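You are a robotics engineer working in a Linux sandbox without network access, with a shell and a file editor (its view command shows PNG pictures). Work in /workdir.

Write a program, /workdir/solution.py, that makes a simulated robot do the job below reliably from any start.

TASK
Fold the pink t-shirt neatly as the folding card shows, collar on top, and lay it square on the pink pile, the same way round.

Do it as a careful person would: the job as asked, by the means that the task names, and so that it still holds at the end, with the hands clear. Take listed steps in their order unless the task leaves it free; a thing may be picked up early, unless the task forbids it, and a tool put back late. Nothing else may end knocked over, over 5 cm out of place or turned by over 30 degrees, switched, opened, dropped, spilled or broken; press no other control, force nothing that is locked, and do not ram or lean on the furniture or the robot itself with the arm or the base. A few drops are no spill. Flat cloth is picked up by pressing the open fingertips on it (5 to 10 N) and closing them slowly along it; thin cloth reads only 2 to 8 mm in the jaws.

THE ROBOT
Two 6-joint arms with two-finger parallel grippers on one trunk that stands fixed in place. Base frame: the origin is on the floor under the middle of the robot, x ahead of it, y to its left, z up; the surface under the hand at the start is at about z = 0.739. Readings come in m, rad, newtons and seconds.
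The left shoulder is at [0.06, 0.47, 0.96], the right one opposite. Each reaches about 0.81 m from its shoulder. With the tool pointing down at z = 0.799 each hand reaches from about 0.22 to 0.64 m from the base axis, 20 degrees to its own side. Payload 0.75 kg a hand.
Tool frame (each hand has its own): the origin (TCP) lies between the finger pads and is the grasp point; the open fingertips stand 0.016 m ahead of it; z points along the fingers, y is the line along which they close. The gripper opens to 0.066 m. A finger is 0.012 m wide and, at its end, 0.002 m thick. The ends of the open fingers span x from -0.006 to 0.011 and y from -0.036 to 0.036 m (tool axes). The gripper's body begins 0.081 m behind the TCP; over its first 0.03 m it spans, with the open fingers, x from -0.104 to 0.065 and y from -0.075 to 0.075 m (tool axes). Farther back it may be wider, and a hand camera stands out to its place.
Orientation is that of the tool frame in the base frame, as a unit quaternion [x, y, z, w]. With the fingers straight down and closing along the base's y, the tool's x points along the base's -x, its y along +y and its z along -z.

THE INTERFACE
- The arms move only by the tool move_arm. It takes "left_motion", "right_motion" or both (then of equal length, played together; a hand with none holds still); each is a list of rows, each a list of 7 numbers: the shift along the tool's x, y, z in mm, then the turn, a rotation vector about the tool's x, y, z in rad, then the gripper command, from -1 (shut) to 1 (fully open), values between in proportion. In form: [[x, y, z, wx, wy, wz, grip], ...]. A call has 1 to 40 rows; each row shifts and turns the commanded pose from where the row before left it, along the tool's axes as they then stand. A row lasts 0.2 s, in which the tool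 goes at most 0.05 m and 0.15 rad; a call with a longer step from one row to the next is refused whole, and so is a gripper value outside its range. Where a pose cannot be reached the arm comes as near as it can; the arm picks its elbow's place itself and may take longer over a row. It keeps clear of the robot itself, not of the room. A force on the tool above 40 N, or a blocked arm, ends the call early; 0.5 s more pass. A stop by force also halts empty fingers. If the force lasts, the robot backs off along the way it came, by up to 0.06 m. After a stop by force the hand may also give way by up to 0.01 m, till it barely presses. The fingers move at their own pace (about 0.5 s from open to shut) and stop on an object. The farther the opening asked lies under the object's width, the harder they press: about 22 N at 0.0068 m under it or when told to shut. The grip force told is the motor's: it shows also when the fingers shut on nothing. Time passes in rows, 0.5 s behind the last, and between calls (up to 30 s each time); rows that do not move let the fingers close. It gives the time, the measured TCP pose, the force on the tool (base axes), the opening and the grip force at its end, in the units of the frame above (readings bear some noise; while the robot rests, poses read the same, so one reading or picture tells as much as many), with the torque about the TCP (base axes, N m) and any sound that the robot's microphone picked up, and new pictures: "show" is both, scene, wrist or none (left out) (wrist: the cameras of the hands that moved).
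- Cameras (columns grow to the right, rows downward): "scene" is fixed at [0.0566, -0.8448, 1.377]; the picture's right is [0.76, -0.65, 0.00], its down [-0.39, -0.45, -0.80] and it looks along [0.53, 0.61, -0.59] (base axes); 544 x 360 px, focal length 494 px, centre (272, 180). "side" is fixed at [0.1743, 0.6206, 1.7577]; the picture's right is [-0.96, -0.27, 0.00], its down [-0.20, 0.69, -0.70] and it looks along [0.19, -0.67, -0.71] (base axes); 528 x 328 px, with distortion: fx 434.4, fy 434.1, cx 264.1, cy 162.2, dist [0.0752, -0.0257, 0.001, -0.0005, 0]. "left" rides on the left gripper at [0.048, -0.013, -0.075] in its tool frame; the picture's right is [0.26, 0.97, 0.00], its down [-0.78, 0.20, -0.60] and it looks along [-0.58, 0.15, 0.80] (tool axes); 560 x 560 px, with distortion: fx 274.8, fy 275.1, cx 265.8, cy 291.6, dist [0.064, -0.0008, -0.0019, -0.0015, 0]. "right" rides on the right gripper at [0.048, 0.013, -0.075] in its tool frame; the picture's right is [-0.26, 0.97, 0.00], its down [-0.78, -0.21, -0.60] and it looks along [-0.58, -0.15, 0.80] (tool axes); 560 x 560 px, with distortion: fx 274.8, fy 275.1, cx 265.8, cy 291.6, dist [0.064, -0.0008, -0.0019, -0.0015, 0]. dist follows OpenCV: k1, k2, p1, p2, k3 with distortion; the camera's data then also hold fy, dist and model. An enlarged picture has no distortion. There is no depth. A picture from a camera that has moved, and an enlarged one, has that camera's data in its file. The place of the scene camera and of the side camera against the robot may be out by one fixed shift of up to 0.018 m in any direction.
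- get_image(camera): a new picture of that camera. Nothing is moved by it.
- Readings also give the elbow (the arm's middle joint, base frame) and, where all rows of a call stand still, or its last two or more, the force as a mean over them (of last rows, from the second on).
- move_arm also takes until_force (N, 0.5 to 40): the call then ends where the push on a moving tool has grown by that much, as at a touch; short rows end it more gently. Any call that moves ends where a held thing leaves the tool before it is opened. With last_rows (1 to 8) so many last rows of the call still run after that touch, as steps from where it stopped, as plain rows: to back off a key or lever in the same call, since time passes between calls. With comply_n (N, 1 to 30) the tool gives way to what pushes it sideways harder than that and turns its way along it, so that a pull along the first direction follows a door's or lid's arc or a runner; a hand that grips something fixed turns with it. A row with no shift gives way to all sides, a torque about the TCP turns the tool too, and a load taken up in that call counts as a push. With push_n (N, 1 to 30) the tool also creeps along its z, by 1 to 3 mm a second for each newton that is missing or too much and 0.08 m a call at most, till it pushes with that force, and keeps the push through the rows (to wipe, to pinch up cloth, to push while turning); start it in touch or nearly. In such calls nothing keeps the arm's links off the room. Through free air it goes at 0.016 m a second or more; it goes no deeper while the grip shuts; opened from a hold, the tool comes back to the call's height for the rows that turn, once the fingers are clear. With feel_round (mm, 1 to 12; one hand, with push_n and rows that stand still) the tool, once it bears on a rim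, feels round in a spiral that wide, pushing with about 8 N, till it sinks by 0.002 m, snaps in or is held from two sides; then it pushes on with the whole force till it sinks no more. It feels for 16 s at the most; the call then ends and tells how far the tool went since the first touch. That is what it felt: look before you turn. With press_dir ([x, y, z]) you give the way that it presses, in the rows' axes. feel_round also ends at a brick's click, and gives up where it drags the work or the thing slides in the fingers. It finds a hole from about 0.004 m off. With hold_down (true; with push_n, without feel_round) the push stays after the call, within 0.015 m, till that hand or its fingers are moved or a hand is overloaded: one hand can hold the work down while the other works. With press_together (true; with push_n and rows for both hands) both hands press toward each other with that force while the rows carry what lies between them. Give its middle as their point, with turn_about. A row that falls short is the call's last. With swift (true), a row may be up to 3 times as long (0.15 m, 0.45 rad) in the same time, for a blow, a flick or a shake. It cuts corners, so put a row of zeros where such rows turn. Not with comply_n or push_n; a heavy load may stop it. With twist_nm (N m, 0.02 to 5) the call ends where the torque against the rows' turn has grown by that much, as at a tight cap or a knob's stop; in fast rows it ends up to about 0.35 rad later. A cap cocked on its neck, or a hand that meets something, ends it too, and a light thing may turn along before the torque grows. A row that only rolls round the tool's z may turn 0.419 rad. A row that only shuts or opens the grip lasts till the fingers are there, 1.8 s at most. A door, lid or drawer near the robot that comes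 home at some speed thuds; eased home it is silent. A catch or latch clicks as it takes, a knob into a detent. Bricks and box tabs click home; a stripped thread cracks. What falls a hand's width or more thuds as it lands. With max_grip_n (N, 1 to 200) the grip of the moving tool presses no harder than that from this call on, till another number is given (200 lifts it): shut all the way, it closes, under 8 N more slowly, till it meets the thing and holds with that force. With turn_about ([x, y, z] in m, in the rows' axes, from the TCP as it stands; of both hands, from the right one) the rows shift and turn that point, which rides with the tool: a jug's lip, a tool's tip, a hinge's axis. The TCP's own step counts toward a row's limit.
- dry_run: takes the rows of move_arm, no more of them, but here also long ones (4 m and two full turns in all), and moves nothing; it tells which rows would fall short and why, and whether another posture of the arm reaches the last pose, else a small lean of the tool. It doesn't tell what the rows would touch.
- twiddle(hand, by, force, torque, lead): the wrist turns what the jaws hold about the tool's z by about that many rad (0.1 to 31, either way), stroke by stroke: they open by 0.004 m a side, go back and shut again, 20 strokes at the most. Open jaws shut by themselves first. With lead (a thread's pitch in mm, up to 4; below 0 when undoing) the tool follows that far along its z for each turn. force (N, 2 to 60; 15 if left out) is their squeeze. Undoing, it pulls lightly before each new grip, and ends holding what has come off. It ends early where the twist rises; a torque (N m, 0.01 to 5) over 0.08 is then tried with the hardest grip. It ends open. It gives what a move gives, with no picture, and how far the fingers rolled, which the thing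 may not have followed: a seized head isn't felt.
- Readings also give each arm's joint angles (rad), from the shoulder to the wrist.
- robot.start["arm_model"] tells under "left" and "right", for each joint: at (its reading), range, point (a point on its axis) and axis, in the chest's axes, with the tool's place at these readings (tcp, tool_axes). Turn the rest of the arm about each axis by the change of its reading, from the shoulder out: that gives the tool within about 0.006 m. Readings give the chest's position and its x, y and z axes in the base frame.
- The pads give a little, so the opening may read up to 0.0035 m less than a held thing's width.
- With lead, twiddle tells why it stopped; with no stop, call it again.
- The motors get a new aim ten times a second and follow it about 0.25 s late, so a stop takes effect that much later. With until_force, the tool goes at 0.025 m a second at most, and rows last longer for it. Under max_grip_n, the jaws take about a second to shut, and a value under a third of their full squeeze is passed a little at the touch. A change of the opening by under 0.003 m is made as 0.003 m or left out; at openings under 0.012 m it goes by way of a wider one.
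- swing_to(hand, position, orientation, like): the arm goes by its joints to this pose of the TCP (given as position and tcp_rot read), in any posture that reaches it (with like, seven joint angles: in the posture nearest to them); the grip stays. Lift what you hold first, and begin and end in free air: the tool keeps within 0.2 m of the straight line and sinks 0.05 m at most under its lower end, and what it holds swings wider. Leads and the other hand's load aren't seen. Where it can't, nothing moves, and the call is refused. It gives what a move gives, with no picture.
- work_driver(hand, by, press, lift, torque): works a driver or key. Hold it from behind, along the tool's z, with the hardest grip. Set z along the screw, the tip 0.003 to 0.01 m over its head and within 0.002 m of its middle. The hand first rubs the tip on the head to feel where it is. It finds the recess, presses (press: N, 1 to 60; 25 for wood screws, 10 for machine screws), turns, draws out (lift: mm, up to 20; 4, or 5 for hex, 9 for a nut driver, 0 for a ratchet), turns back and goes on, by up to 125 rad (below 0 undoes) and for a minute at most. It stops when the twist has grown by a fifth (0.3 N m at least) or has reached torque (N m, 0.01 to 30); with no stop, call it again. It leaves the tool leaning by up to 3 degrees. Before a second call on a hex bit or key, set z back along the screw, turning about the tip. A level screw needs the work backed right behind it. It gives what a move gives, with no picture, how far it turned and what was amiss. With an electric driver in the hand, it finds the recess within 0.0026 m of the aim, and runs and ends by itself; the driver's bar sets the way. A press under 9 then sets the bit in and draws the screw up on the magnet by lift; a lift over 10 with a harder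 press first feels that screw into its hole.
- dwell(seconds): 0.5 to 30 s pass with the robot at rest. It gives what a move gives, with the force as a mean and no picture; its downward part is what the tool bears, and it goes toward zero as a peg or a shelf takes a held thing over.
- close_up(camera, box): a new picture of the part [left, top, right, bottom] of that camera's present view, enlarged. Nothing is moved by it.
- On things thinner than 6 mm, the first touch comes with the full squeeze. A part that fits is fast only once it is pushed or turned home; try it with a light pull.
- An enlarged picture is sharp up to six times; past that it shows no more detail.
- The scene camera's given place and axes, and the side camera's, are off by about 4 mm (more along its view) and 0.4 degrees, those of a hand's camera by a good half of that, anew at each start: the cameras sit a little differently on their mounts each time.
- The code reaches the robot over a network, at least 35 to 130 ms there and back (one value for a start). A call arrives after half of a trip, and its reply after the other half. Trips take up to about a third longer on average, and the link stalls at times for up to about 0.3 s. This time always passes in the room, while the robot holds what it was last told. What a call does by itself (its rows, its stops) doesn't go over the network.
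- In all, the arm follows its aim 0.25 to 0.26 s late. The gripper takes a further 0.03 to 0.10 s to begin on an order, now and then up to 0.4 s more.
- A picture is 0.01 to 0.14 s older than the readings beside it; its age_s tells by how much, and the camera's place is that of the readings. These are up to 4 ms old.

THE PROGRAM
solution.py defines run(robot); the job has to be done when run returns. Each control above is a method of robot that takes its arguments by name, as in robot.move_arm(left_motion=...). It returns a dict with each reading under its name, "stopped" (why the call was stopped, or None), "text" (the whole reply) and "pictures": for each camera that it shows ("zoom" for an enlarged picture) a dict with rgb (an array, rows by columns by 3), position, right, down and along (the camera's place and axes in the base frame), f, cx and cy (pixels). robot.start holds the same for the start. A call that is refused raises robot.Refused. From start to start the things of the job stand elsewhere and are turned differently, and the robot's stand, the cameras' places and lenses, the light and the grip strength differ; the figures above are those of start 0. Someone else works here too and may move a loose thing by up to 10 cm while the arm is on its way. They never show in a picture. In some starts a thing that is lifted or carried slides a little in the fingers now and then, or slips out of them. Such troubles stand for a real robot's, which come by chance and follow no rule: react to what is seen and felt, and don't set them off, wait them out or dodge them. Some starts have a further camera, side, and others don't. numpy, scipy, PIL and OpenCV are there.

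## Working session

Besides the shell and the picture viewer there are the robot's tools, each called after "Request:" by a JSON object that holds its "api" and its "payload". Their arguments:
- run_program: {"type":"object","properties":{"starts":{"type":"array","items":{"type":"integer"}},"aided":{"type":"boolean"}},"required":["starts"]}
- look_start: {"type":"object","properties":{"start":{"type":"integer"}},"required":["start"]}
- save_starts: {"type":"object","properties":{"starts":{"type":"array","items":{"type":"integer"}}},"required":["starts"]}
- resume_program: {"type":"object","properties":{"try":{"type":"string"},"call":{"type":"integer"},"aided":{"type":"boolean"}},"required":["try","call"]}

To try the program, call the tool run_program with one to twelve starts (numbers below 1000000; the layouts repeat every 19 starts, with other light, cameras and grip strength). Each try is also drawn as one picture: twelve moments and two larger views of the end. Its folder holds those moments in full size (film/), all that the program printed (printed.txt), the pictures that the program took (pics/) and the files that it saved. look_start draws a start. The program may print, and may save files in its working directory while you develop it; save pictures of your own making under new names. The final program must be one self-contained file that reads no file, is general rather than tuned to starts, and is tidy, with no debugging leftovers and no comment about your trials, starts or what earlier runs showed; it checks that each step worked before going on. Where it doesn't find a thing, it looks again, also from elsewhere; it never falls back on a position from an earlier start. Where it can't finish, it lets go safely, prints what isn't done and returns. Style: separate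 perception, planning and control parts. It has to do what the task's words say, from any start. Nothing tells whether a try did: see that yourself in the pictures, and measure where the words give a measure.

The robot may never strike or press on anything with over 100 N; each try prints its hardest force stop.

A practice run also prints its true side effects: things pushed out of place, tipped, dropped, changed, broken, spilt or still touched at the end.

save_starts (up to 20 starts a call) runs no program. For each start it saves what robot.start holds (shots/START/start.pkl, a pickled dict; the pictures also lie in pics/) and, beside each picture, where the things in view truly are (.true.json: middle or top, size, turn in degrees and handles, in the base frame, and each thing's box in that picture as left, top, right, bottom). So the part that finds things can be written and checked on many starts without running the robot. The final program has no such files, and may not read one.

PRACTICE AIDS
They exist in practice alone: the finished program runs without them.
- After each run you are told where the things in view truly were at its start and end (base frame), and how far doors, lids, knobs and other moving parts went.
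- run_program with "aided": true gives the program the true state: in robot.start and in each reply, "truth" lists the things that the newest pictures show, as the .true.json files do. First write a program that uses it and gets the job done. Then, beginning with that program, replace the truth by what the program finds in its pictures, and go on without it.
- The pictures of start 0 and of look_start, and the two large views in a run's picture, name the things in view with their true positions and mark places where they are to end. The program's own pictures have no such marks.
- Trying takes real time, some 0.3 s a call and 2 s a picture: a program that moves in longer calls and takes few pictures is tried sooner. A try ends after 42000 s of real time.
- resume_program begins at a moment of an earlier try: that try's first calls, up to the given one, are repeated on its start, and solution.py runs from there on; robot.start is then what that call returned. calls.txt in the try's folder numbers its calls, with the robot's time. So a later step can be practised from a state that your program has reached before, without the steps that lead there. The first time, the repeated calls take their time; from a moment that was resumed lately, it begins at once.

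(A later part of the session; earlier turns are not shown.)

View /tmp/m.png

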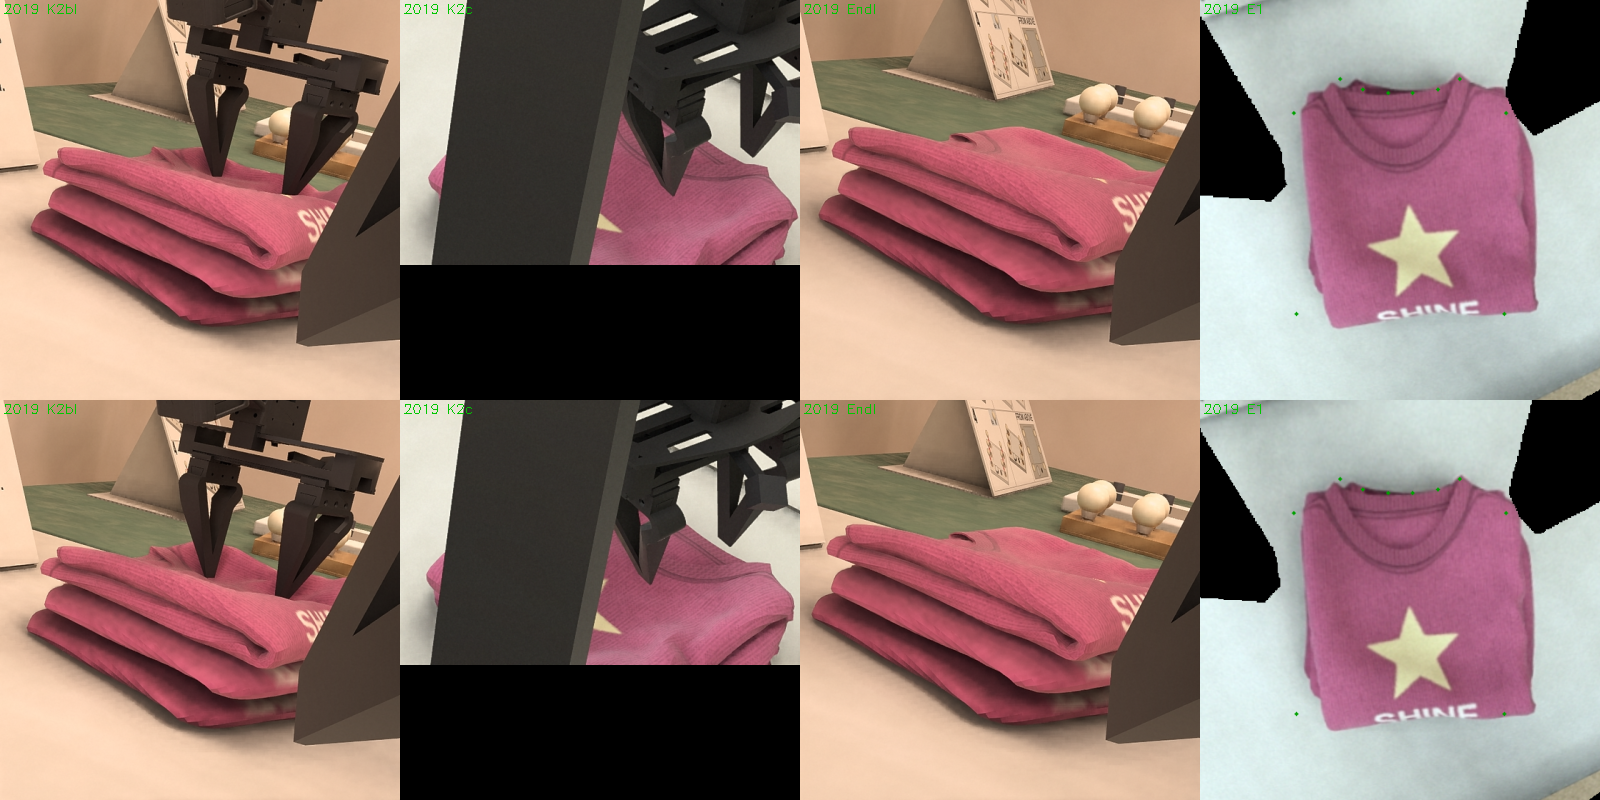

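```bash
cd /workdir && wc -l dev/src/*.py && cat dev/build.sh && cat dev/src/a_geometry.py && cat dev/src/c_planning.py
```

```text
  227 dev/src/a_geometry.py
  335 dev/src/b_perception.py
  183 dev/src/c_planning.py
  150 dev/src/d_control.py
  352 dev/src/e_task.py
 1247 total
#!/bin/bash
cd /workdir; if [ $# -gt 0 ]; then cat dev/src/*.py dev/devlog.py "$@" > solution.py; else cat dev/src/*.py > solution.py; fi
cat dev/src/*.py > dev/sol.py; python3 -m py_compile solution.py; date
"""Fold a t-shirt as the folding card shows and lay it square on its pile."""
import re
from collections import namedtuple
from contextlib import suppress
from functools import cached_property

import cv2
import numpy as np
from scipy import ndimage
from scipy.optimize import least_squares
from scipy.spatial.transform import Rotation

HANDS = ("left", "right")
SIDE = {"left": 1, "right": -1}
UP = np.array([0.0, 0.0, 1.0])
FINGERS_DOWN = np.diag([-1.0, 1.0, -1.0])
TIP = np.array([0.0025, 0.0, 0.016])  # middle of the fingertips in the tool frame
FULL_OPENING = 0.066
NOMINAL_TABLE = 0.74


class Trouble(Exception):
    """A step did not work."""


class Setback(Trouble):
    """A move broke off: the fingers missed or lost the cloth, or an arm was stopped."""


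# ----------------------------------------------------------------------------------------------
# Geometry
# ----------------------------------------------------------------------------------------------

Pose = namedtuple("Pose", "p R")


def unit(v):
    v = np.asarray(v, float)
    return v / np.linalg.norm(v)


def turn(rotvec):
    return cv2.Rodrigues(np.asarray(rotvec, float))[0]


def rotvec(matrix):
    return Rotation.from_matrix(matrix).as_rotvec()


def heading(angle):
    return np.array([np.cos(angle), np.sin(angle), 0.0])


def bearing(v):
    return np.arctan2(v[1], v[0])


def wrap(angle):
    return (angle + np.pi) % (2 * np.pi) - np.pi


def tool_axes(yaw, lean=0.0, toward=0.0):
    """Fingers down, turned by yaw, then leaned so that they point toward a bearing."""
    return turn(np.cross(heading(toward), UP) * lean) @ turn(UP * yaw) @ FINGERS_DOWN


def between(a, b, t):
    return Pose(a.p + (b.p - a.p) * t, turn(rotvec(b.R @ a.R.T) * t) @ a.R)


def steps_between(a, b, shift, angle):
    """How many steps of at most this shift and angle lead from one pose to another."""
    return int(max(np.linalg.norm(b.p - a.p) / shift, np.linalg.norm(rotvec(b.R @ a.R.T)) / angle)) + 1


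def through(poses, shift):
    """Steps from the first pose through all the others."""
    return [between(a, b, t) for a, b in zip(poses, poses[1:])
            for t in np.linspace(0, 1, steps_between(a, b, shift, 0.12) + 1)[1:]]


def shifted(pose, by):
    return Pose(pose.p + by, pose.R)


class Frame(namedtuple("Frame", "origin yaw")):
    """A level frame on a garment: u runs toward its collar, v to the left."""

    def to_base(self, u, v, height=0.0):
        return self.origin + self.direction(u, v) + np.multiply.outer(height, UP)

    def direction(self, u, v):
        return (np.multiply.outer(u, heading(self.yaw))
                + np.multiply.outer(v, heading(self.yaw + np.pi / 2)))

    def to_local(self, points):
        return ((points - self.origin) @ turn(UP * self.yaw))[..., :2]

    def moved(self, u, v, angle=0.0):
        return Frame(self.to_base(u, v), self.yaw + angle)


def outline_distance(points, polygon):
    """Distance of each point outside a clockwise polygon, and the outward normal there."""
    side = np.roll(polygon, -1, axis=0) - polygon
    offset = points[:, None] - polygon
    along = np.clip((offset * side).sum(-1) / (side * side).sum(-1), 0, 1)
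    gap = np.linalg.norm(offset - along[..., None] * side, axis=-1)
    rows, nearest = np.arange(len(points)), gap.argmin(1)
    normal = (side[:, ::-1] * [-1, 1] / np.linalg.norm(side, axis=1)[:, None])[nearest]
    angles = np.arctan2(offset[..., 1], offset[..., 0])
    inside = np.abs(wrap(np.roll(angles, -1, axis=1) - angles).sum(1)) > np.pi
    return gap[rows, nearest] * np.where(inside, -1, 1), normal


def clipped(polygon, normal, limit):
    """The part of a polygon that reaches no farther than a limit along a normal."""
    beyond, corners = polygon @ normal - limit, []
    for a, b, at_a, at_b in zip(polygon, np.roll(polygon, -1, axis=0), beyond, np.roll(beyond, -1)):
        if at_a < 0:
            corners.append(a)
        if (at_a < 0) != (at_b < 0):
            corners.append(a + (b - a) * at_a / (at_a - at_b))
    return np.array(corners)


class ArmModel:
    """An arm as its motors read it, and the errors that set the true hand apart from that.

    errors: joint offsets (6), sag of four joints under weight (4), shift of the base (3),
    shift and turn of the hand camera on its mount (6).
    """

    ERROR_SPREAD = np.r_[0.02, 0.015, 0.02, 0.06, 0.04, 0.06, 0.008, 0.012, 0.03, 0.02,
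                         [0.004] * 3, [0.002] * 3, [0.005] * 3]
    REACH = 0.587  # from the shoulder to the wrist, with the elbow still a little bent
    HAND = 0.216  # from the wrist to the fingertips
    STAND = 0.255  # the gripper's body has to stay this far ahead to clear the robot's stand
    MARGINS = np.array([0.02, 0.055, 0.02, 0.02, 0.02, 0.02])  # the sagging shoulder meets its stop early

    def __init__(self, start, hand):
        model, chest = start["arm_model"][hand], np.array(start["chest position"])
        self.used = [i for i, axis in enumerate(model["axis"]) if np.linalg.norm(axis) > 0.5]
        self.home = np.array(model["at"])[self.used]
        self.limits = np.array(model["range"])[self.used]
        self.points = np.array(model["point"])[self.used] + chest
        self.axes = [unit(model["axis"][i]) for i in self.used]
        self.tool = Pose(model["tcp"] + chest, turn(rotvec(np.array(model["tool_axes"]).T)))
        self.shoulder = self.points[1]
        self.errors = np.zeros(len(self.ERROR_SPREAD))

    def forward(self, q):
        """The TCP's pose at these joint angles, and its Jacobian."""
        R, t, points, axes = np.eye(3), np.zeros(3), [], []
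        for point, axis, angle in zip(self.points, self.axes, q - self.home):
            points.append(R @ point + t)
            axes.append(R @ axis)
            joint = turn(axis * angle)
            R, t = R @ joint, t + R @ (point - joint @ point)
        pose = Pose(R @ self.tool.p + t, R @ self.tool.R)
        return pose, np.vstack([np.cross(axes, pose.p - np.array(points)).T, np.transpose(axes)])

    def true_forward(self, q):
        """The TCP's true pose, its Jacobian, and how the errors move the hand camera about it."""
        levers = self.forward(q)[1][2, 1:5]
        offsets = self.errors[:6] + np.r_[0, self.errors[6:10] * levers, 0]
        pose, jacobian = self.forward(q + offsets)
        by_errors = np.hstack([jacobian, jacobian[:, 1:5] * levers, np.eye(6, 3),
                               np.kron(np.eye(2), pose.R)])
        return shifted(pose, self.errors[10:13]), jacobian, by_errors

    def corrected(self, q, read):
        """Where a pose that rides on the hand truly is, given where it is read."""
        nominal, true = self.forward(q)[0], self.true_forward(q)[0]
        R = true.R @ nominal.R.T
        return Pose(true.p + R @ (read.p - nominal.p), R @ read.R)

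    def corrected_camera(self, q, read):
        tool = self.forward(q)[0]
        R = turn(tool.R @ self.errors[16:])
        place = tool.p + tool.R @ self.errors[13:16] + R @ (read.p - tool.p)
        return self.corrected(q, Pose(place, R @ read.R))

    def stretch(self, tip):
        """How far the wrist is beyond the arm's reach with the fingertips at a pose."""
        return np.linalg.norm(tip.p - self.HAND * tip.R[:, 2] - self.shoulder) - self.REACH

    def crowding(self, tip):
        """How far the gripper's body is too near the stand."""
        return self.STAND - (tip.p - 0.14 * tip.R[:, 2])[0]

    def strain(self, tip):
        return max(self.stretch(tip), self.crowding(tip), 0.0)

    def leaned(self, tip):
        """A fingertip pose, leaned about the closing line as far as it takes to reach it."""
        return min((Pose(tip.p, tip.R @ turn([0, lean, 0]))
                    for lean in sorted(np.linspace(-0.8, 0.8, 81), key=abs)), key=self.strain)

    def within_reach(self, tip):
        """A fingertip pose, leaned as far as it takes to clear the stand and to reach it."""
        for _ in range(3):
            tip = Pose(tip.p, turn([0, np.clip(self.crowding(tip) / 0.14, 0, 0.3), 0]) @ tip.R)
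            if self.stretch(tip) > 0:
                way, fingers = tip.p - self.shoulder, tip.R[:, 2]
                far = np.linalg.norm(way)
                allowed = (far ** 2 + self.HAND ** 2 - self.REACH ** 2) / (2 * far * self.HAND)
                lean = np.arccos(fingers @ way / far) - np.arccos(min(allowed, 0.97))
                tip = Pose(tip.p, turn(unit(np.cross(fingers, way)) * lean) @ tip.R)
        return tip

    def solve(self, tip, q):
        """Joint angles near q that truly bring the fingertips to a pose; its place comes first."""
        low, high = self.limits.T + [self.MARGINS, -self.MARGINS]
        weight = np.array([1, 1, 1, 0.03, 0.03, 0.03])
        for _ in range(40):
            tool, jacobian, _ = self.true_forward(q)
            miss = np.r_[tip.p - tool.p - tool.R @ TIP, rotvec(tip.R @ tool.R.T)] * weight
            jacobian[:3] += np.cross(jacobian[3:].T, tool.R @ TIP).T
            jacobian *= weight[:, None]
            for _ in range(2):
                step = jacobian.T @ np.linalg.solve(jacobian @ jacobian.T + 1e-5 * np.eye(6), miss)
                jacobian[:, ((q <= low) & (step < 0)) | ((q >= high) & (step > 0))] = 0
            if np.abs(step).max() < 1e-4:
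                break
            q = np.clip(q + step * min(1, 0.15 / np.abs(step).max()), low, high)
        return q


# ----------------------------------------------------------------------------------------------
# Planning
# ----------------------------------------------------------------------------------------------

# Left hand's place and yaw in degrees, and the spot of the shirt that it points at; mirrored for the right.
SURVEY = [((0.30, 0.16, 1.05), -20, (0.22, 0.00)), ((0.42, 0.20, 1.02), 25, (0.25, 0.05)),
          ((0.30, 0.26, 0.95), -60, (0.20, 0.05)), ((0.27, 0.14, 0.93), -10, (0.10, 0.05)),
          ((0.44, 0.24, 0.92), -85, (0.28, 0.10)), ((0.40, 0.14, 0.93), -20, (0.33, 0.03))]
ACROSS = 0.06  # how far past the robot's middle an upright hand reaches with ease
HEM_LINE = 0.287  # how far ahead the hem has to lie to be pinched from the robot's side
NOSE = 0.08  # room on the table that the gripper's body needs ahead of the fingers, by the sloping card
SPLAY = 0.26  # lean that keeps the grippers apart when they work side by side
TOWING = np.radians(55)  # how far a side is swung up while the shirt is towed by it


def aimed(place, yaw, target):
    """The fingertips at a place, pointing at a target."""
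    sight = unit(target - place)
    return Pose(np.array(place, float), tool_axes(yaw, min(np.arccos(-sight[2]), 0.8), bearing(sight)))


def survey_poses(shirt):
    offset = np.clip((shirt.to_base(0.2, 0) - [0.44, 0, 0]) * [0.7, 0.5, 0], [-0.01, -0.06, 0], 0.06)
    return [{name: aimed(place * np.array([1, SIDE[name], 1]) + offset, np.radians(yaw) * SIDE[name],
                         shirt.to_base(u, v * SIDE[name])) for name in HANDS}
            for place, yaw, (u, v) in SURVEY]


def overview_poses(middle):
    """Both hands over the work, with their cameras looking inward."""
    above = np.array([min(middle.origin[0], 0.46), np.clip(middle.origin[1], -0.02, 0.04),
                      middle.origin[2] + 0.27])
    return {name: aimed(above + [0, 0.16 * SIDE[name], 0], -1.75 * SIDE[name],
                        middle.to_base(0, 0.07 * SIDE[name])) for name in HANDS}


def plan_view_pose(name, model, frame):
    """One hand with its camera as straight over a folded shirt as the arm reaches."""
    level = Frame(frame.origin, np.clip(wrap(frame.yaw), -0.6, 0.6))
    pose = aimed(level.to_base(0.035, 0, 0.235), level.yaw - 0.26 * SIDE[name], level.to_base(-0.065, 0))
    return shifted(pose, heading(bearing(model.shoulder - pose.p)) * 0.8 * max(model.stretch(pose), 0))


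def rest_pose(name, table):
    return Pose(np.array([0.33, 0.2 * SIDE[name], table + 0.27]), FINGERS_DOWN)


def jaw_yaw(across, near=0.0):
    """The yaw nearest to another at which the fingers close along a direction."""
    return near + wrap(2 * (bearing(across) - np.pi / 2 - near)) / 2


class Pinch:
    """One hand's way to pinch up an edge of a garment.

    The outer fingertip lands on the table just beyond the edge and the inner one on the cloth; the
    tool is tilted so that both touch. The inner one then stays while the outer one scoops the edge
    up. edge and outward are given in the garment's frame.
    """

    GAP = 0.009

    def __init__(self, edge, outward, bite, thickness, yaw=0.0, lean=0.0):
        self.edge, self.outward, self.yaw, self.lean = np.array(edge), unit(outward), yaw, lean
        self.span, self.thickness = bite + self.GAP, thickness
        self.opening, self.tilt = np.hypot(thickness, self.span), np.arctan2(thickness, self.span)
        self.held = self.edge - bite * self.outward

    def pose(self, model, frame, height=0.0):
        """The open fingertips' pose on the cloth, or over it."""
        outward = frame.direction(*self.outward)
        across = UP * np.sin(self.tilt) - outward * np.cos(self.tilt)
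        place = frame.to_base(*self.edge, height) + outward * self.GAP + across * self.opening / 2
        axes = tool_axes(jaw_yaw(outward, self.yaw), self.tilt, bearing(-outward))
        return model.leaned(Pose(place, axes @ turn([0, self.lean, 0])))

    def stroke(self, frame):
        """How the hand moves while it shuts."""
        return -(self.span / 2 - 0.003) * frame.direction(*self.outward) - UP * self.thickness / 2


def side_pinches(near):
    """The near hand takes the cuff; the other reaches across for the side seam by the hem."""
    side, far = SIDE[near], HANDS[near == "left"]
    return {near: Pinch((0.284, 0.228 * side), (-0.52, 0.85 * side), 0.016, 0.002),
            far: Pinch((0.025, 0.1505 * side), (0, side), 0.020, 0.0015)}


def hem_pinches():
    return {name: Pinch((0, 0.066 * side), (-0.94, 0.34 * side), 0.022, 0.005, side * np.pi / 2, SPLAY)
            for name, side in SIDE.items()}


def hem_poses(shirt, u, height, apart, yaw=np.pi / 2):
    """Both hands side by side over the shirt."""
    return {name: Pose(shirt.to_base(u, side * apart / 2, height),
                       tool_axes(shirt.yaw + side * yaw, SPLAY, shirt.yaw - side * np.pi / 2))
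            for name, side in SIDE.items()}


def spare_reach(model, packet, side):
    return -model.stretch(Pose(packet.to_base(0, FOLD * side), FINGERS_DOWN))


def packet_pinch(model, packet, side, deeper):
    """The more the fingers are tilted, the less they shear the two halves; but it costs reach.

    Far out they close aslant of the edge, so that a lean about their closing line gains more.
    """
    spare = spare_reach(model, packet, side)
    tilted, aslant = np.interp(spare, [0.0, 0.09], [0, 1]), np.interp(spare, [-0.06, 0.0], [0.3, 0])
    return Pinch((0.006 - 0.02 * aslant, FOLD * side), (-aslant, side), 0.026 - 0.002 * tilted + deeper,
                 0.008 + 0.013 * tilted + deeper / 2)


def towed(shirt, y):
    """Where a sideways pull that brings the hem to y leaves the shirt.

    Limp cloth follows only a little turn and forward shift for each length that it is pulled.
    """
    way = abs(y - shirt.origin[1])
    yaw = shirt.yaw - np.clip(shirt.yaw, -2 * way, 2 * way)
    x = shirt.origin[0] + np.clip(HEM_LINE - shirt.origin[0], -0.1 * way, 0.15 * way)
    return Frame(np.array([x, y, shirt.origin[2]]), yaw)


def side_arc(shirt, held, phase):
    """Where a held spot of a side goes as that side swings over by an angle, never taut."""
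    u, v = held
    hinge = FOLD + np.interp(u, [0, MIDDLE], [-0.001, 0.010])  # the bend takes up some cloth
    radius = abs(v) - hinge
    return shirt.to_base(u, np.sign(v) * (hinge + radius * np.cos(phase)),
                         0.011 + 0.003 * phase + 0.72 * radius * np.sin(phase))


def side_swing(start, shirt, held, axes, phases):
    """Fingertip poses from where a hand is, along a side's arc, to new tool axes."""
    off, end = start.p - side_arc(shirt, held, phases[0]), Pose(start.p, axes)
    return [Pose(side_arc(shirt, held, phase) + off * max(0, 1 - 2 * t), between(start, end, t).R)
            for phase, t in zip(phases, np.linspace(0, 1, len(phases)))][1:]


def beside(pile, side, model, table, nearest, farthest):
    """Where the packet lies, face down, to be turned over onto the pile like a page.

    It is as nearly parallel to the pile as the table's edge, the card and the arm's reach allow.
    """
    def cost(place):
        short = max(-spare_reach(model, place, side), 0)  # a lean makes up for some of it
        depth = place.to_base(*np.vstack([PACKET, (NOSE - short, 0.16 * side)]).T)[:, 0]
        excess = max(nearest - depth.min(), depth.max() - farthest, short - 0.065, 0)
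        return 20 * excess + abs(place.yaw - pile.yaw)

    foot = Frame(np.r_[pile.origin[:2], table], pile.yaw)
    return min((foot.moved(0, 0, off).moved(0, side * (0.196 + 0.07 * abs(off)))
                for off in np.linspace(-0.8, 0.8, 81)), key=cost)


def page_turn(start, pinch, packet, pile, farthest):
    """Fingertip poses that stand the packet up against the pile and draw it over on top.

    Its lower edge never hangs free, or the side would drop open. The fingers roll over with it, as
    far as the card lets the gripper, so that its two halves stay in line.
    """
    def axes(frame, lean):
        return turn(frame.direction(side, 0) * (tilt + lean)) @ turn(UP * (frame.yaw - packet.yaw)) @ start.R

    u, side = pinch.held[0], np.sign(pinch.held[1])
    tilt = np.arctan2(start.R[:, 2] @ packet.direction(0, -side), -start.R[2, 2])
    lean = max((lean for lean in np.linspace(0.5, 1.15, 14)
                if pile.to_base(NOSE, -side * (FOLD + 0.12 * np.sin(lean)))[0] < farthest), default=0.5)
    end = pile.moved(u + 0.04 * side * (packet.yaw - pile.yaw), -pinch.held[1] - 0.022 * side)
    return through([start,
                    Pose(packet.to_base(u, 0.04 * side, 0.05), start.R),
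                    Pose(packet.to_base(u, -0.03 * side, 0.112), axes(packet, -0.2)),
                    Pose(packet.to_base(u, -0.10 * side, 0.128), axes(packet, 0.2)),
                    Pose(end.to_base(0, 0.10 * side, 0.110), axes(pile, 0.6 * lean)),
                    Pose(end.to_base(0, 0.04 * side, 0.074), axes(pile, 0.9 * lean)),
                    Pose(end.to_base(0, 0, 0.016), axes(pile, lean))], 0.022)
```

```bash
cd /workdir && cat dev/src/d_control.py
```

```text
# ----------------------------------------------------------------------------------------------
# Control
# ----------------------------------------------------------------------------------------------

class Hand:
    """Turns true fingertip poses into commands for one arm, leading its joints by their friction."""

    FRICTION_LEAD = np.array([0.002, 0.009, 0.009, 0.004, 0.002, 0.005])

    def __init__(self, name, start):
        self.name, self.model = name, ArmModel(start, name)
        self.update(start)
        self.opening = self.read_opening
        self.restart()

    def update(self, reply):
        self.q = np.array(reply[f"{self.name}_joint angles"])[self.model.used]
        self.read = Pose(np.array(reply[f"{self.name}_position"]),
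                         Rotation.from_quat(reply[f"{self.name}_tcp_rot"]).as_matrix())
        self.force = np.array(reply[f"{self.name}_contact_force"])
        self.read_opening = reply[f"{self.name}_opening"]

    def restart(self):
        """Take up from where the hand is."""
        self.command, self.aim, self.aim_q = self.read, self.tip, self.q
        self.lead, self.trim = np.zeros(6), np.zeros(3)

    @property
    def tip(self):
        tool = self.model.corrected(self.q, self.read)
        return shifted(tool, tool.R @ TIP)

    @property
    def holds(self):
        return self.opening == 0 and self.read_opening > 0.0004

    def command_for(self, aim):
        """The next pose to command; the tool leans outward where the arm is too short."""
        self.trim = self.trim * np.exp(-np.linalg.norm(aim.p - self.aim.p) / 0.08)
        q = self.model.solve(self.model.within_reach(shifted(aim, self.trim)), self.aim_q)
        self.lead = np.clip(self.lead + (q - self.aim_q) / 0.004, -1, 1)
        self.aim, self.aim_q = aim, q
        return self.model.forward(q + self.lead * self.FRICTION_LEAD)[0]

    def row(self, command, opening):
        row = [*(self.command.R.T @ (command.p - self.command.p) * 1000),
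               *rotvec(self.command.R.T @ command.R),
               np.clip(2 * opening / FULL_OPENING - 1, -1, 1)]
        self.command, self.opening = command, opening
        return [float(value) for value in row]


class Rig:
    """Both arms and the cameras."""

    def __init__(self, robot):
        self.robot = robot
        self.hands = {name: Hand(name, robot.start) for name in HANDS}
        self.models = {name: hand.model for name, hand in self.hands.items()}
        self.calibration = Calibration(self.models)

    def views(self, reply):
        return [self.calibration.place(View(name, picture, self.hands[name].q if name in HANDS else None))
                for name, picture in (reply.get("pictures") or {}).items()]

    def look(self, *cameras):
        return [view for camera in cameras for view in self.views(self.robot.get_image(camera=camera))]

    def follow(self, paths, openings=None):
        """Play equally long lists of fingertip poses, while the jaws go evenly to new openings."""
        hands, openings = [self.hands[name] for name in paths], openings or {}
        holding = [hand for hand in hands if hand.holds and not openings.get(hand.name)]
        count = len(paths[hands[0].name])
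        grips = [np.linspace(hand.opening, openings.get(hand.name, hand.opening), count + 1)[1:]
                 for hand in hands]
        done = 0
        while done < count:
            rows, reached = [], []
            for i in range(done, count):
                before = np.array([hand.aim_q for hand in hands])
                legs = [(hand.command, hand.command_for(paths[hand.name][i])) for hand in hands]
                joint_turn = np.abs([hand.aim_q for hand in hands] - before).max()
                parts = max(int(joint_turn / 0.3) + 1, *(steps_between(*leg, 0.048, 0.145) for leg in legs))
                for part in range(1, parts + 1):
                    rows.append([hand.row(between(*leg, part / parts), grip[i])
                                 for hand, leg, grip in zip(hands, legs, grips)])
                    reached.append(i)
            stopped_in = self._play(hands, rows)
            if not all(hand.holds for hand in holding):
                raise Setback("the cloth slipped out of the fingers")
            done = count if stopped_in is None else max(reached[stopped_in], done + 1)

    def _play(self, hands, rows):
        """Send rows; returns the row in which a change of the grip ended them, or None."""
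        for first in range(0, len(rows), 40):
            reply = self.robot.move_arm(**{f"{hand.name}_motion": list(motion) for hand, motion
                                           in zip(hands, zip(*rows[first:first + 40]))})
            stop = reply["stopped"]
            for hand in self.hands.values():
                hand.update(reply)
            for hand in hands:
                if stop or f"{hand.name} hand out of reach" in reply["text"]:
                    hand.restart()
            if stop and "left the tool" not in stop:
                raise Setback(f"the arm was stopped ({stop})")
            if stop:
                row = re.search(r"row (\d+)", stop)
                return min(first + (int(row[1]) if row else 40), len(rows)) - 1
        return None

    def glide(self, goals, openings=None, step=0.035, rows=1):
        """Go straight to a pose with each of the hands named."""
        starts = {name: self.hands[name].aim for name in goals}
        rows = max(rows, *(steps_between(starts[name], goals[name], step, 0.12) for name in goals))
        self.follow({name: [between(starts[name], goal, (i + 1) / rows) for i in range(rows)]
                     for name, goal in goals.items()}, openings)

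    def shift(self, shifts, openings=None, step=0.035, rows=1):
        self.glide({name: shifted(self.hands[name].aim, by) for name, by in shifts.items()},
                   openings, step, rows)

    def stay(self, names, openings=None, rows=1):
        self.shift(dict.fromkeys(names, 0.0), openings, rows=rows)

    def settle(self, names, tolerance=0.002, axes=(1, 1, 1)):
        """Trim the commands until the fingertips are where they are aimed."""
        for _ in range(2):
            misses = {name: (self.hands[name].aim.p - self.hands[name].tip.p) * axes for name in names}
            off = [name for name in names if np.linalg.norm(misses[name]) > tolerance]
            if not off:
                return
            for name in off:
                self.hands[name].trim += np.clip(0.8 * misses[name], -0.015, 0.015)
            self.stay(off)

    def press(self, names, force):
        """Sink from just over a surface until the fingertips bear on it with about this force."""
        for _ in range(8):
            shifts = {}
            for name in names:
                hand = self.hands[name]
                missing = force - hand.force[2]
                if missing > 1.5:
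                    reach = np.linalg.norm((hand.aim.p - hand.model.shoulder)[:2])
                    shifts[name] = -UP * np.clip(missing * 0.002 * reach ** 2, 0.001, 0.004)
            if not shifts:
                return
            self.shift(shifts)
```

```bash
cd /workdir && sed -n 1,330p dev/src/e_task.py
```

```text
# ----------------------------------------------------------------------------------------------
# The job
# ----------------------------------------------------------------------------------------------

class Job:
    """The steps of the card. shirt is the garment's frame, and outline its present shape in it."""

    ATTEMPTS = 3
    TRAVEL = 0.045  # step of a move through free air

    def __init__(self, robot):
        self.rig = Rig(robot)
        self.hands, self.models = self.rig.hands, self.rig.models
        self.shirt, self.outline, self.edge_height = None, PATTERN, CLOTH
        self.pile, self.table, self.nearest, self.farthest = None, NOMINAL_TABLE, None, None

    def steps(self):
        return [("find the shirt", self.survey),
                ("find the pile", self.find_pile),
                ("fold the first side in", lambda: self.fold_side(self.pile_hand)),
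                ("fold the second side in", lambda: self.fold_side(self.free_hand)),
                ("fold the hem up", self.fold_hem),
                ("lay the shirt on the pile, collar on top", self.lay_on_pile),
                ("have it neat and square with the pile", self.inspect)]

    @property
    def pile_hand(self):
        return "left" if self.pile.origin[1] > 0 else "right"

    @property
    def free_hand(self):
        return HANDS[self.pile_hand == "left"]

    # Looking

    def look_from(self, poses):
        self.rig.glide(poses, dict.fromkeys(poses, FULL_OPENING), self.TRAVEL)
        return self.rig.look(*poses)

    def look_down_on(self, frame, name):
        return self.look_from({name: plan_view_pose(name, self.models[name], frame)})[0]

    def survey(self):
        """Find the spread shirt, and calibrate the arms and cameras on it."""
        views = self.rig.views(self.rig.robot.start)
        ahead = Frame(np.array([HEM_LINE, 0, self.table]), 0.0)
        for _ in range(self.ATTEMPTS):
            for poses in survey_poses(find_flat_shirt(views, self.table) or ahead):
                views += self.look_from(poses)
            guess = find_flat_shirt(views, self.table)
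            if guess:
                self.shirt, share = self.rig.calibration.fit(views, guess)
                for hand in self.hands.values():
                    hand.aim = hand.tip
                if share > 0.75:
                    self.table = self.shirt.origin[2]
                    return
            views = self.look_from({name: rest_pose(name, self.table) for name in HANDS})
        raise Trouble("no spread shirt is in view")

    def find_pile(self):
        views = [view for view in self.rig.views(self.rig.robot.start) if view.camera not in HANDS]
        for name, y in (("right", -0.40), ("right", -0.55), ("left", 0.40)):
            for x in (0.27, 0.45):
                views += self.look_from({name: aimed(np.array([0.36, y, self.table + 0.34]),
                                                     -0.26 * SIDE[name], np.array([x, y, self.table]))})
            for guess in spot_piles(views, self.shirt):
                if self.look_at_pile(guess):
                    lying = np.vstack([self.shirt.to_base(*PATTERN.T), self.pile.to_base(*PILE.T)])
                    self.nearest = max(lying[:, 0].min() - 0.02, 0.19)
                    return
        raise Trouble("no pile is in view")

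    def look_at_pile(self, guess):
        """Measure the pile from straight above, following it if it is not where it was thought."""
        name = "left" if guess.origin[1] > 0 else "right"
        for _ in range(self.ATTEMPTS):
            foot = Frame(np.r_[guess.origin[:2], self.table], guess.yaw)
            view = self.look_down_on(Frame(foot.to_base(0, 0, 2 * LAYER), foot.yaw), name)
            guess = read_pile(view, foot)
            if guess is None:
                return False
            if np.linalg.norm(foot.to_local(guess.origin)) < 0.025:
                self.pile, self.farthest = guess, room_behind(view, guess, self.table)
                return True
        return False

    def look_at_shirt(self):
        """Update the shirt's frame; returns how far its edges are off the expected outline."""
        middle = self.shirt.moved(*(self.outline.min(0) + self.outline.max(0)) / 2)
        views = self.look_from(overview_poses(middle))
        self.shirt, _ = refind(views, self.shirt, self.outline, self.edge_height)
        return max(misfit(views, self.shirt, self.outline, self.edge_height, self.pile))

    def check_shape(self):
        if self.look_at_shirt() > 0.04 and self.look_at_shirt() > 0.04:
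            raise Trouble("the shirt does not lie as it should")

    # Handling cloth

    def slide(self, spots, goal, yaw=0.0, opening=0.0):
        """Press fingertips on spots of the garment and slide it to a new frame."""
        def poses(t, height):
            frame = Frame(start.origin + t * (goal.origin - start.origin), start.yaw + t * angle)
            upright = {name: Pose(frame.to_base(*spot, height), tool_axes(yaw + t * angle))
                       for name, spot in spots.items()}
            return {name: self.models[name].leaned(pose) if opening else pose
                    for name, pose in upright.items()}

        start, angle = self.shirt, wrap(goal.yaw - self.shirt.yaw)
        self.rig.glide(poses(0, 0.06), dict.fromkeys(spots, opening), self.TRAVEL)
        self.rig.glide(poses(0, self.edge_height), step=0.016)
        legs = int(np.linalg.norm(goal.origin - start.origin) / 0.1) + 1
        for leg in range(1, legs + 1):
            self.rig.press(spots, 7)
            self.rig.glide({name: Pose(np.r_[pose.p[:2], self.hands[name].aim.p[2]], pose.R)
                            for name, pose in poses(leg / legs, 0).items()}, step=0.018, rows=2)
        self.rig.shift(dict.fromkeys(spots, UP * 0.06), step=0.025)
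        self.shirt = goal

    def pinch(self, pinches, frames):
        """Press the open fingertips on the cloth and close them slowly along it."""
        def poses(height):
            return {name: pinch.pose(self.models[name], frames[name], height) for name, pinch in pinches.items()}

        openings = {name: pinch.opening for name, pinch in pinches.items()}
        self.rig.glide(poses(0.024), openings, rows=2)
        self.rig.settle(pinches, 0.003, (1, 1, 0))
        self.rig.glide(poses(0), step=0.012)
        self.rig.press(pinches, 8)
        self.rig.shift({name: pinch.stroke(frames[name]) for name, pinch in pinches.items()},
                       dict.fromkeys(pinches, 0), rows=int(max(openings.values()) / 0.0035))

    def take(self, pinches):
        """Sight an edge from close by and pinch it up; returns the garment's frame as each hand saw it."""
        empty, seen = pinches, dict.fromkeys(pinches, self.shirt)
        for _ in range(self.ATTEMPTS):
            for view in self.look_from({name: pinch.pose(self.models[name], seen[name], 0.045)
                                        for name, pinch in empty.items()}):
                edge = pinches[view.camera].edge
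                seen[view.camera], share = fit_outline(
                    [view], seen[view.camera], self.outline, self.edge_height,
                    keep=lambda u, v: np.hypot(u - edge[0], v - edge[1]) < 0.085)
                if share < 0.3:
                    raise Setback("the cloth's edge is not under the fingers")
            self.pinch(empty, seen)
            empty = {name: pinch for name, pinch in pinches.items() if not self.hands[name].holds}
            if not empty:
                return seen
            self.rig.shift(dict.fromkeys(empty, UP * 0.03))
        raise Setback("the fingers do not catch the cloth")

    def release(self, ways, opening=0.022):
        """Open the hands, draw them off the cloth's edge, each along its own way, and lift them."""
        self.rig.shift({name: 0.25 * way + UP * 0.003 for name, way in ways.items()},
                       dict.fromkeys(ways, opening), rows=2)
        self.rig.follow({name: [shifted(self.hands[name].aim, way * part + UP * lift) for part, lift
                                in [(0.25, 0), (0.5, 0), (0.75, 0), (0.8, 0.025), (0.8, 0.06)]]
                         for name, way in ways.items()})

    def put_back(self, pinches):
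        """Lay out flat again whatever is still held."""
        holding = {name: pinch for name, pinch in pinches.items() if self.hands[name].holds}
        empty = [name for name in HANDS if name not in holding]
        if empty:
            self.rig.shift(dict.fromkeys(empty, UP * 0.05))
            self.rig.glide({name: rest_pose(name, self.table) for name in empty}, step=self.TRAVEL)
        if holding:
            self.rig.glide({name: pinch.pose(self.models[name], self.shirt, 0.012)
                            for name, pinch in holding.items()}, step=0.02)
            self.release({name: self.shirt.direction(*0.03 * pinch.outward) for name, pinch in holding.items()})

    def persist(self, pinches, move):
        """Make a move with pinched cloth; after a setback, start over unless the cloth has gone over."""
        for _ in range(self.ATTEMPTS - 1):
            try:
                return move(pinches)
            except Setback:
                self.put_back(pinches)
                if self.look_at_shirt() > 0.05:
                    return None
        return move(pinches)

    # Sides and sleeves in

    def fold_side(self, near):
        self.persist(side_pinches(near), self.swing_side)
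        self.outline = clipped(self.outline, (0, SIDE[near]), FOLD)
        self.edge_height += 0.001
        self.check_shape()

    def offer_side(self, far, pinch):
        """Slide the shirt toward the far hand until that reaches the side to be folded."""
        for _ in range(self.ATTEMPTS):
            past = -SIDE[far] * self.shirt.to_base(*pinch.edge)[1]
            if past < ACROSS or self.models[far].strain(pinch.pose(self.models[far], self.shirt)) < 0.002:
                return
            lead = (self.outline[:, 1] * SIDE[far]).max() - 0.025
            spots = {far: (0.31, SIDE[far] * min(lead, 0.16)),
                     HANDS[far == "left"]: (max(0.05, 0.295 - self.shirt.origin[0]), SIDE[far] * min(lead, 0.08))}
            self.slide(spots, towed(self.shirt, self.shirt.origin[1] + SIDE[far] * (past - ACROSS + 0.005)))
            self.check_shape()

    def swing_side(self, pinches):
        """Lift a side, tow the shirt by it to where the arms can finish, and lay it over."""
        def swing(frames, axes, phases):
            self.rig.follow({name: side_swing(self.hands[name].aim, frames[name], pinches[name].held,
                                              axes[name], phases) for name in pinches})

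        near, far = pinches
        side = SIDE[near]
        self.offer_side(far, pinches[far])
        seen = self.take(pinches)
        swing(seen, {name: self.hands[name].aim.R for name in pinches}, np.linspace(0, TOWING, 5))
        goal = towed(self.shirt, side * 0.012)
        taut = goal.moved(0, side * 0.014, side * 0.025)
        axes = {near: tool_axes(goal.yaw + 0.5 * side), far: tool_axes(goal.yaw)}
        self.rig.glide({name: Pose(side_arc(taut, pinch.held, TOWING), axes[name])
                        for name, pinch in pinches.items()}, step=0.022)
        self.shirt = goal
        swing(dict.fromkeys(pinches, goal), axes, np.linspace(TOWING, np.pi / 2, 4))
        collar, share = fit_outline(self.rig.look(near), goal, self.outline, CLOTH,
                                    keep=lambda u, v: (u > 0.33) & (side * v < 0.06))
        if share > 0.5:
            neck = collar.to_base(NECK, 0)
            self.shirt = Frame(neck, bearing(neck - goal.origin)).moved(-NECK, 0)
        outward = self.shirt.direction(0, side)
        axes = {near: tool_axes(goal.yaw - 0.5 * side), far: tool_axes(goal.yaw, 0.65, bearing(outward))}
        swing(dict.fromkeys(pinches, self.shirt), axes, np.linspace(np.pi / 2, np.pi, 9))
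        self.release(dict.fromkeys(pinches, 0.018 * (UP - outward)), 0.018)

    # Hem up to the shoulders

    def fold_hem(self):
        self.persist(hem_pinches(), self.swing_hem)
        self.shirt, self.outline, self.edge_height = self.shirt.moved(MIDDLE, 0), PACKET, 0.008
        self.check_shape()

    def offer_hem(self):
        """Slide the shirt to where both hands get at its hem."""
        for _ in range(self.ATTEMPTS):
            x, y = self.shirt.origin[0], self.shirt.to_base(NECK, 0)[1]
            if x > HEM_LINE - 0.012 and abs(y) < 0.045:
                return
            self.slide({"left": (max(0.06, 0.3 - x), 0.0), "right": (0.305, 0.0)},
                       Frame(np.array([max(x, HEM_LINE + 0.003), 0, self.table]), 0.0))
            self.check_shape()

    def swing_hem(self, pinches):
        """Lift the hem, which draws the collar nearer, and lay it on the shoulders."""
        self.offer_hem()
        self.rig.glide(hem_poses(self.shirt, 0.08, 0.16, 0.26, 0.0), step=self.TRAVEL)
        self.rig.glide(hem_poses(self.shirt, 0.03, 0.10, 0.22, 1.2), step=self.TRAVEL)
        self.take(pinches)
        apart = np.linalg.norm(self.hands["left"].aim.p - self.hands["right"].aim.p)
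        self.rig.glide(hem_poses(self.shirt, 0.0, 0.17, apart), step=0.022)
        self.rig.glide(hem_poses(self.shirt, 0.11, 0.15, apart), step=0.025)
        views = self.rig.look(*HANDS)
        spine = Chart(self.shirt, (0.12, 0.45), (-0.04, 0.04), 0.002)
        neck = spine.u[np.cumsum(spine.cloth(views, CLOTH).mean(1)).argmax()]
        self.shirt, _ = fit_outline(views, self.shirt.moved(neck - NECK, 0), self.outline, CLOTH,
                                    keep=lambda u, v: u > 0.29)
        self.rig.follow({name: [shifted(between(self.hands[name].aim, end, t), UP * 0.1 * t * (1 - t))
                                for t in np.linspace(0, 1, 10)[1:]]
                         for name, end in hem_poses(self.shirt, 0.372, 0.017, apart + 0.008, 1.75).items()})
        self.release(dict.fromkeys(pinches, self.shirt.direction(0.036, 0) + UP * 0.02), 0.025)
        self.rig.glide({name: Pose(np.array([0.42, 0.16 * side, self.table + 0.21]), tool_axes(0.6 * side))
                        for name, side in SIDE.items()}, step=self.TRAVEL)

    # Collar on top, square on the pile

    def lay_on_pile(self):
        self.persist({}, lambda _: self.turn_over())

    def bring_beside_pile(self):
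        name, side = self.pile_hand, SIDE[self.free_hand]
        for attempt in range(self.ATTEMPTS + 1):
            if not self.look_at_pile(self.pile):
                self.find_pile()
            goal = beside(self.pile, side, self.models[name], self.table, self.nearest, self.farthest)
            slack = 1 + attempt / 2
            if (np.linalg.norm(self.shirt.origin - goal.origin) < 0.011 * slack
                    and abs(self.shirt.yaw - goal.yaw) < 0.05 * slack):
                return
            self.rig.glide({name: Pose(self.shirt.to_base(-0.04, 0, 0.2), FINGERS_DOWN)}, step=self.TRAVEL)
            self.slide({name: (-0.015, -0.01 * side)}, goal,
                       bearing(self.shirt.origin - self.models[name].shoulder), 0.064)
            self.shirt, _ = refind([self.look_down_on(self.shirt, name)], self.shirt, PACKET, self.edge_height)
        raise Trouble("the folded shirt does not come to lie beside the pile")

    def take_packet(self):
        """Pinch all layers of the folded shirt at the side away from the pile."""
        name, side = self.pile_hand, SIDE[self.free_hand]
        for deeper, enough in ((0, 0.0048), (0.006, 0.004), (0.012, 0.003)):
            pinch = packet_pinch(self.models[name], self.shirt, side, deeper)
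            self.rig.glide({name: pinch.pose(self.models[name], self.shirt, 0.05)}, step=self.TRAVEL)
            self.pinch({name: pinch}, {name: self.shirt})
            if self.hands[name].read_opening > enough:
                return pinch
            self.release({name: self.shirt.direction(0, 0.03 * side)}, 0.03)
        raise Setback("the fingers do not catch the cloth")

    def turn_over(self):
        name = self.pile_hand
        self.rig.glide({self.free_hand: rest_pose(self.free_hand, self.table)}, step=self.TRAVEL)
        self.bring_beside_pile()
        pinch = self.take_packet()
        self.rig.follow({name: page_turn(self.hands[name].aim, pinch, self.shirt, self.pile, self.farthest)})
        self.release({name: self.pile.direction(0, 0.05 * SIDE[name]) + UP * 0.016}, 0.03)

    def inspect(self):
        view = self.look_down_on(self.pile, self.pile_hand)
        star = find_star(view, self.pile, LAYER)
        if star is None:
            raise Trouble("the shirt's front does not show on the pile")
        off = np.abs(self.pile.to_local(star.to_base(-STAR, 0))).max()
        sticks_out, _ = misfit([view], self.pile, PACKET, 0.75 * LAYER)
        if max(off, sticks_out) > 0.025:
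            raise Trouble(f"the shirt is {1000 * max(off, sticks_out):.0f} mm off the pile's edges")
        if abs(star.yaw - self.pile.yaw) > np.radians(12):
            raise Trouble("the shirt lies askew on the pile")

    def clear_away(self):
        """Set down what is held, and bring both hands clear of the work."""
        holding = [name for name, hand in self.hands.items() if hand.holds]
        for name in holding:
            place = self.hands[name].aim.p
            over_pile = np.abs(self.pile.to_local(place)).max() < 0.13
```

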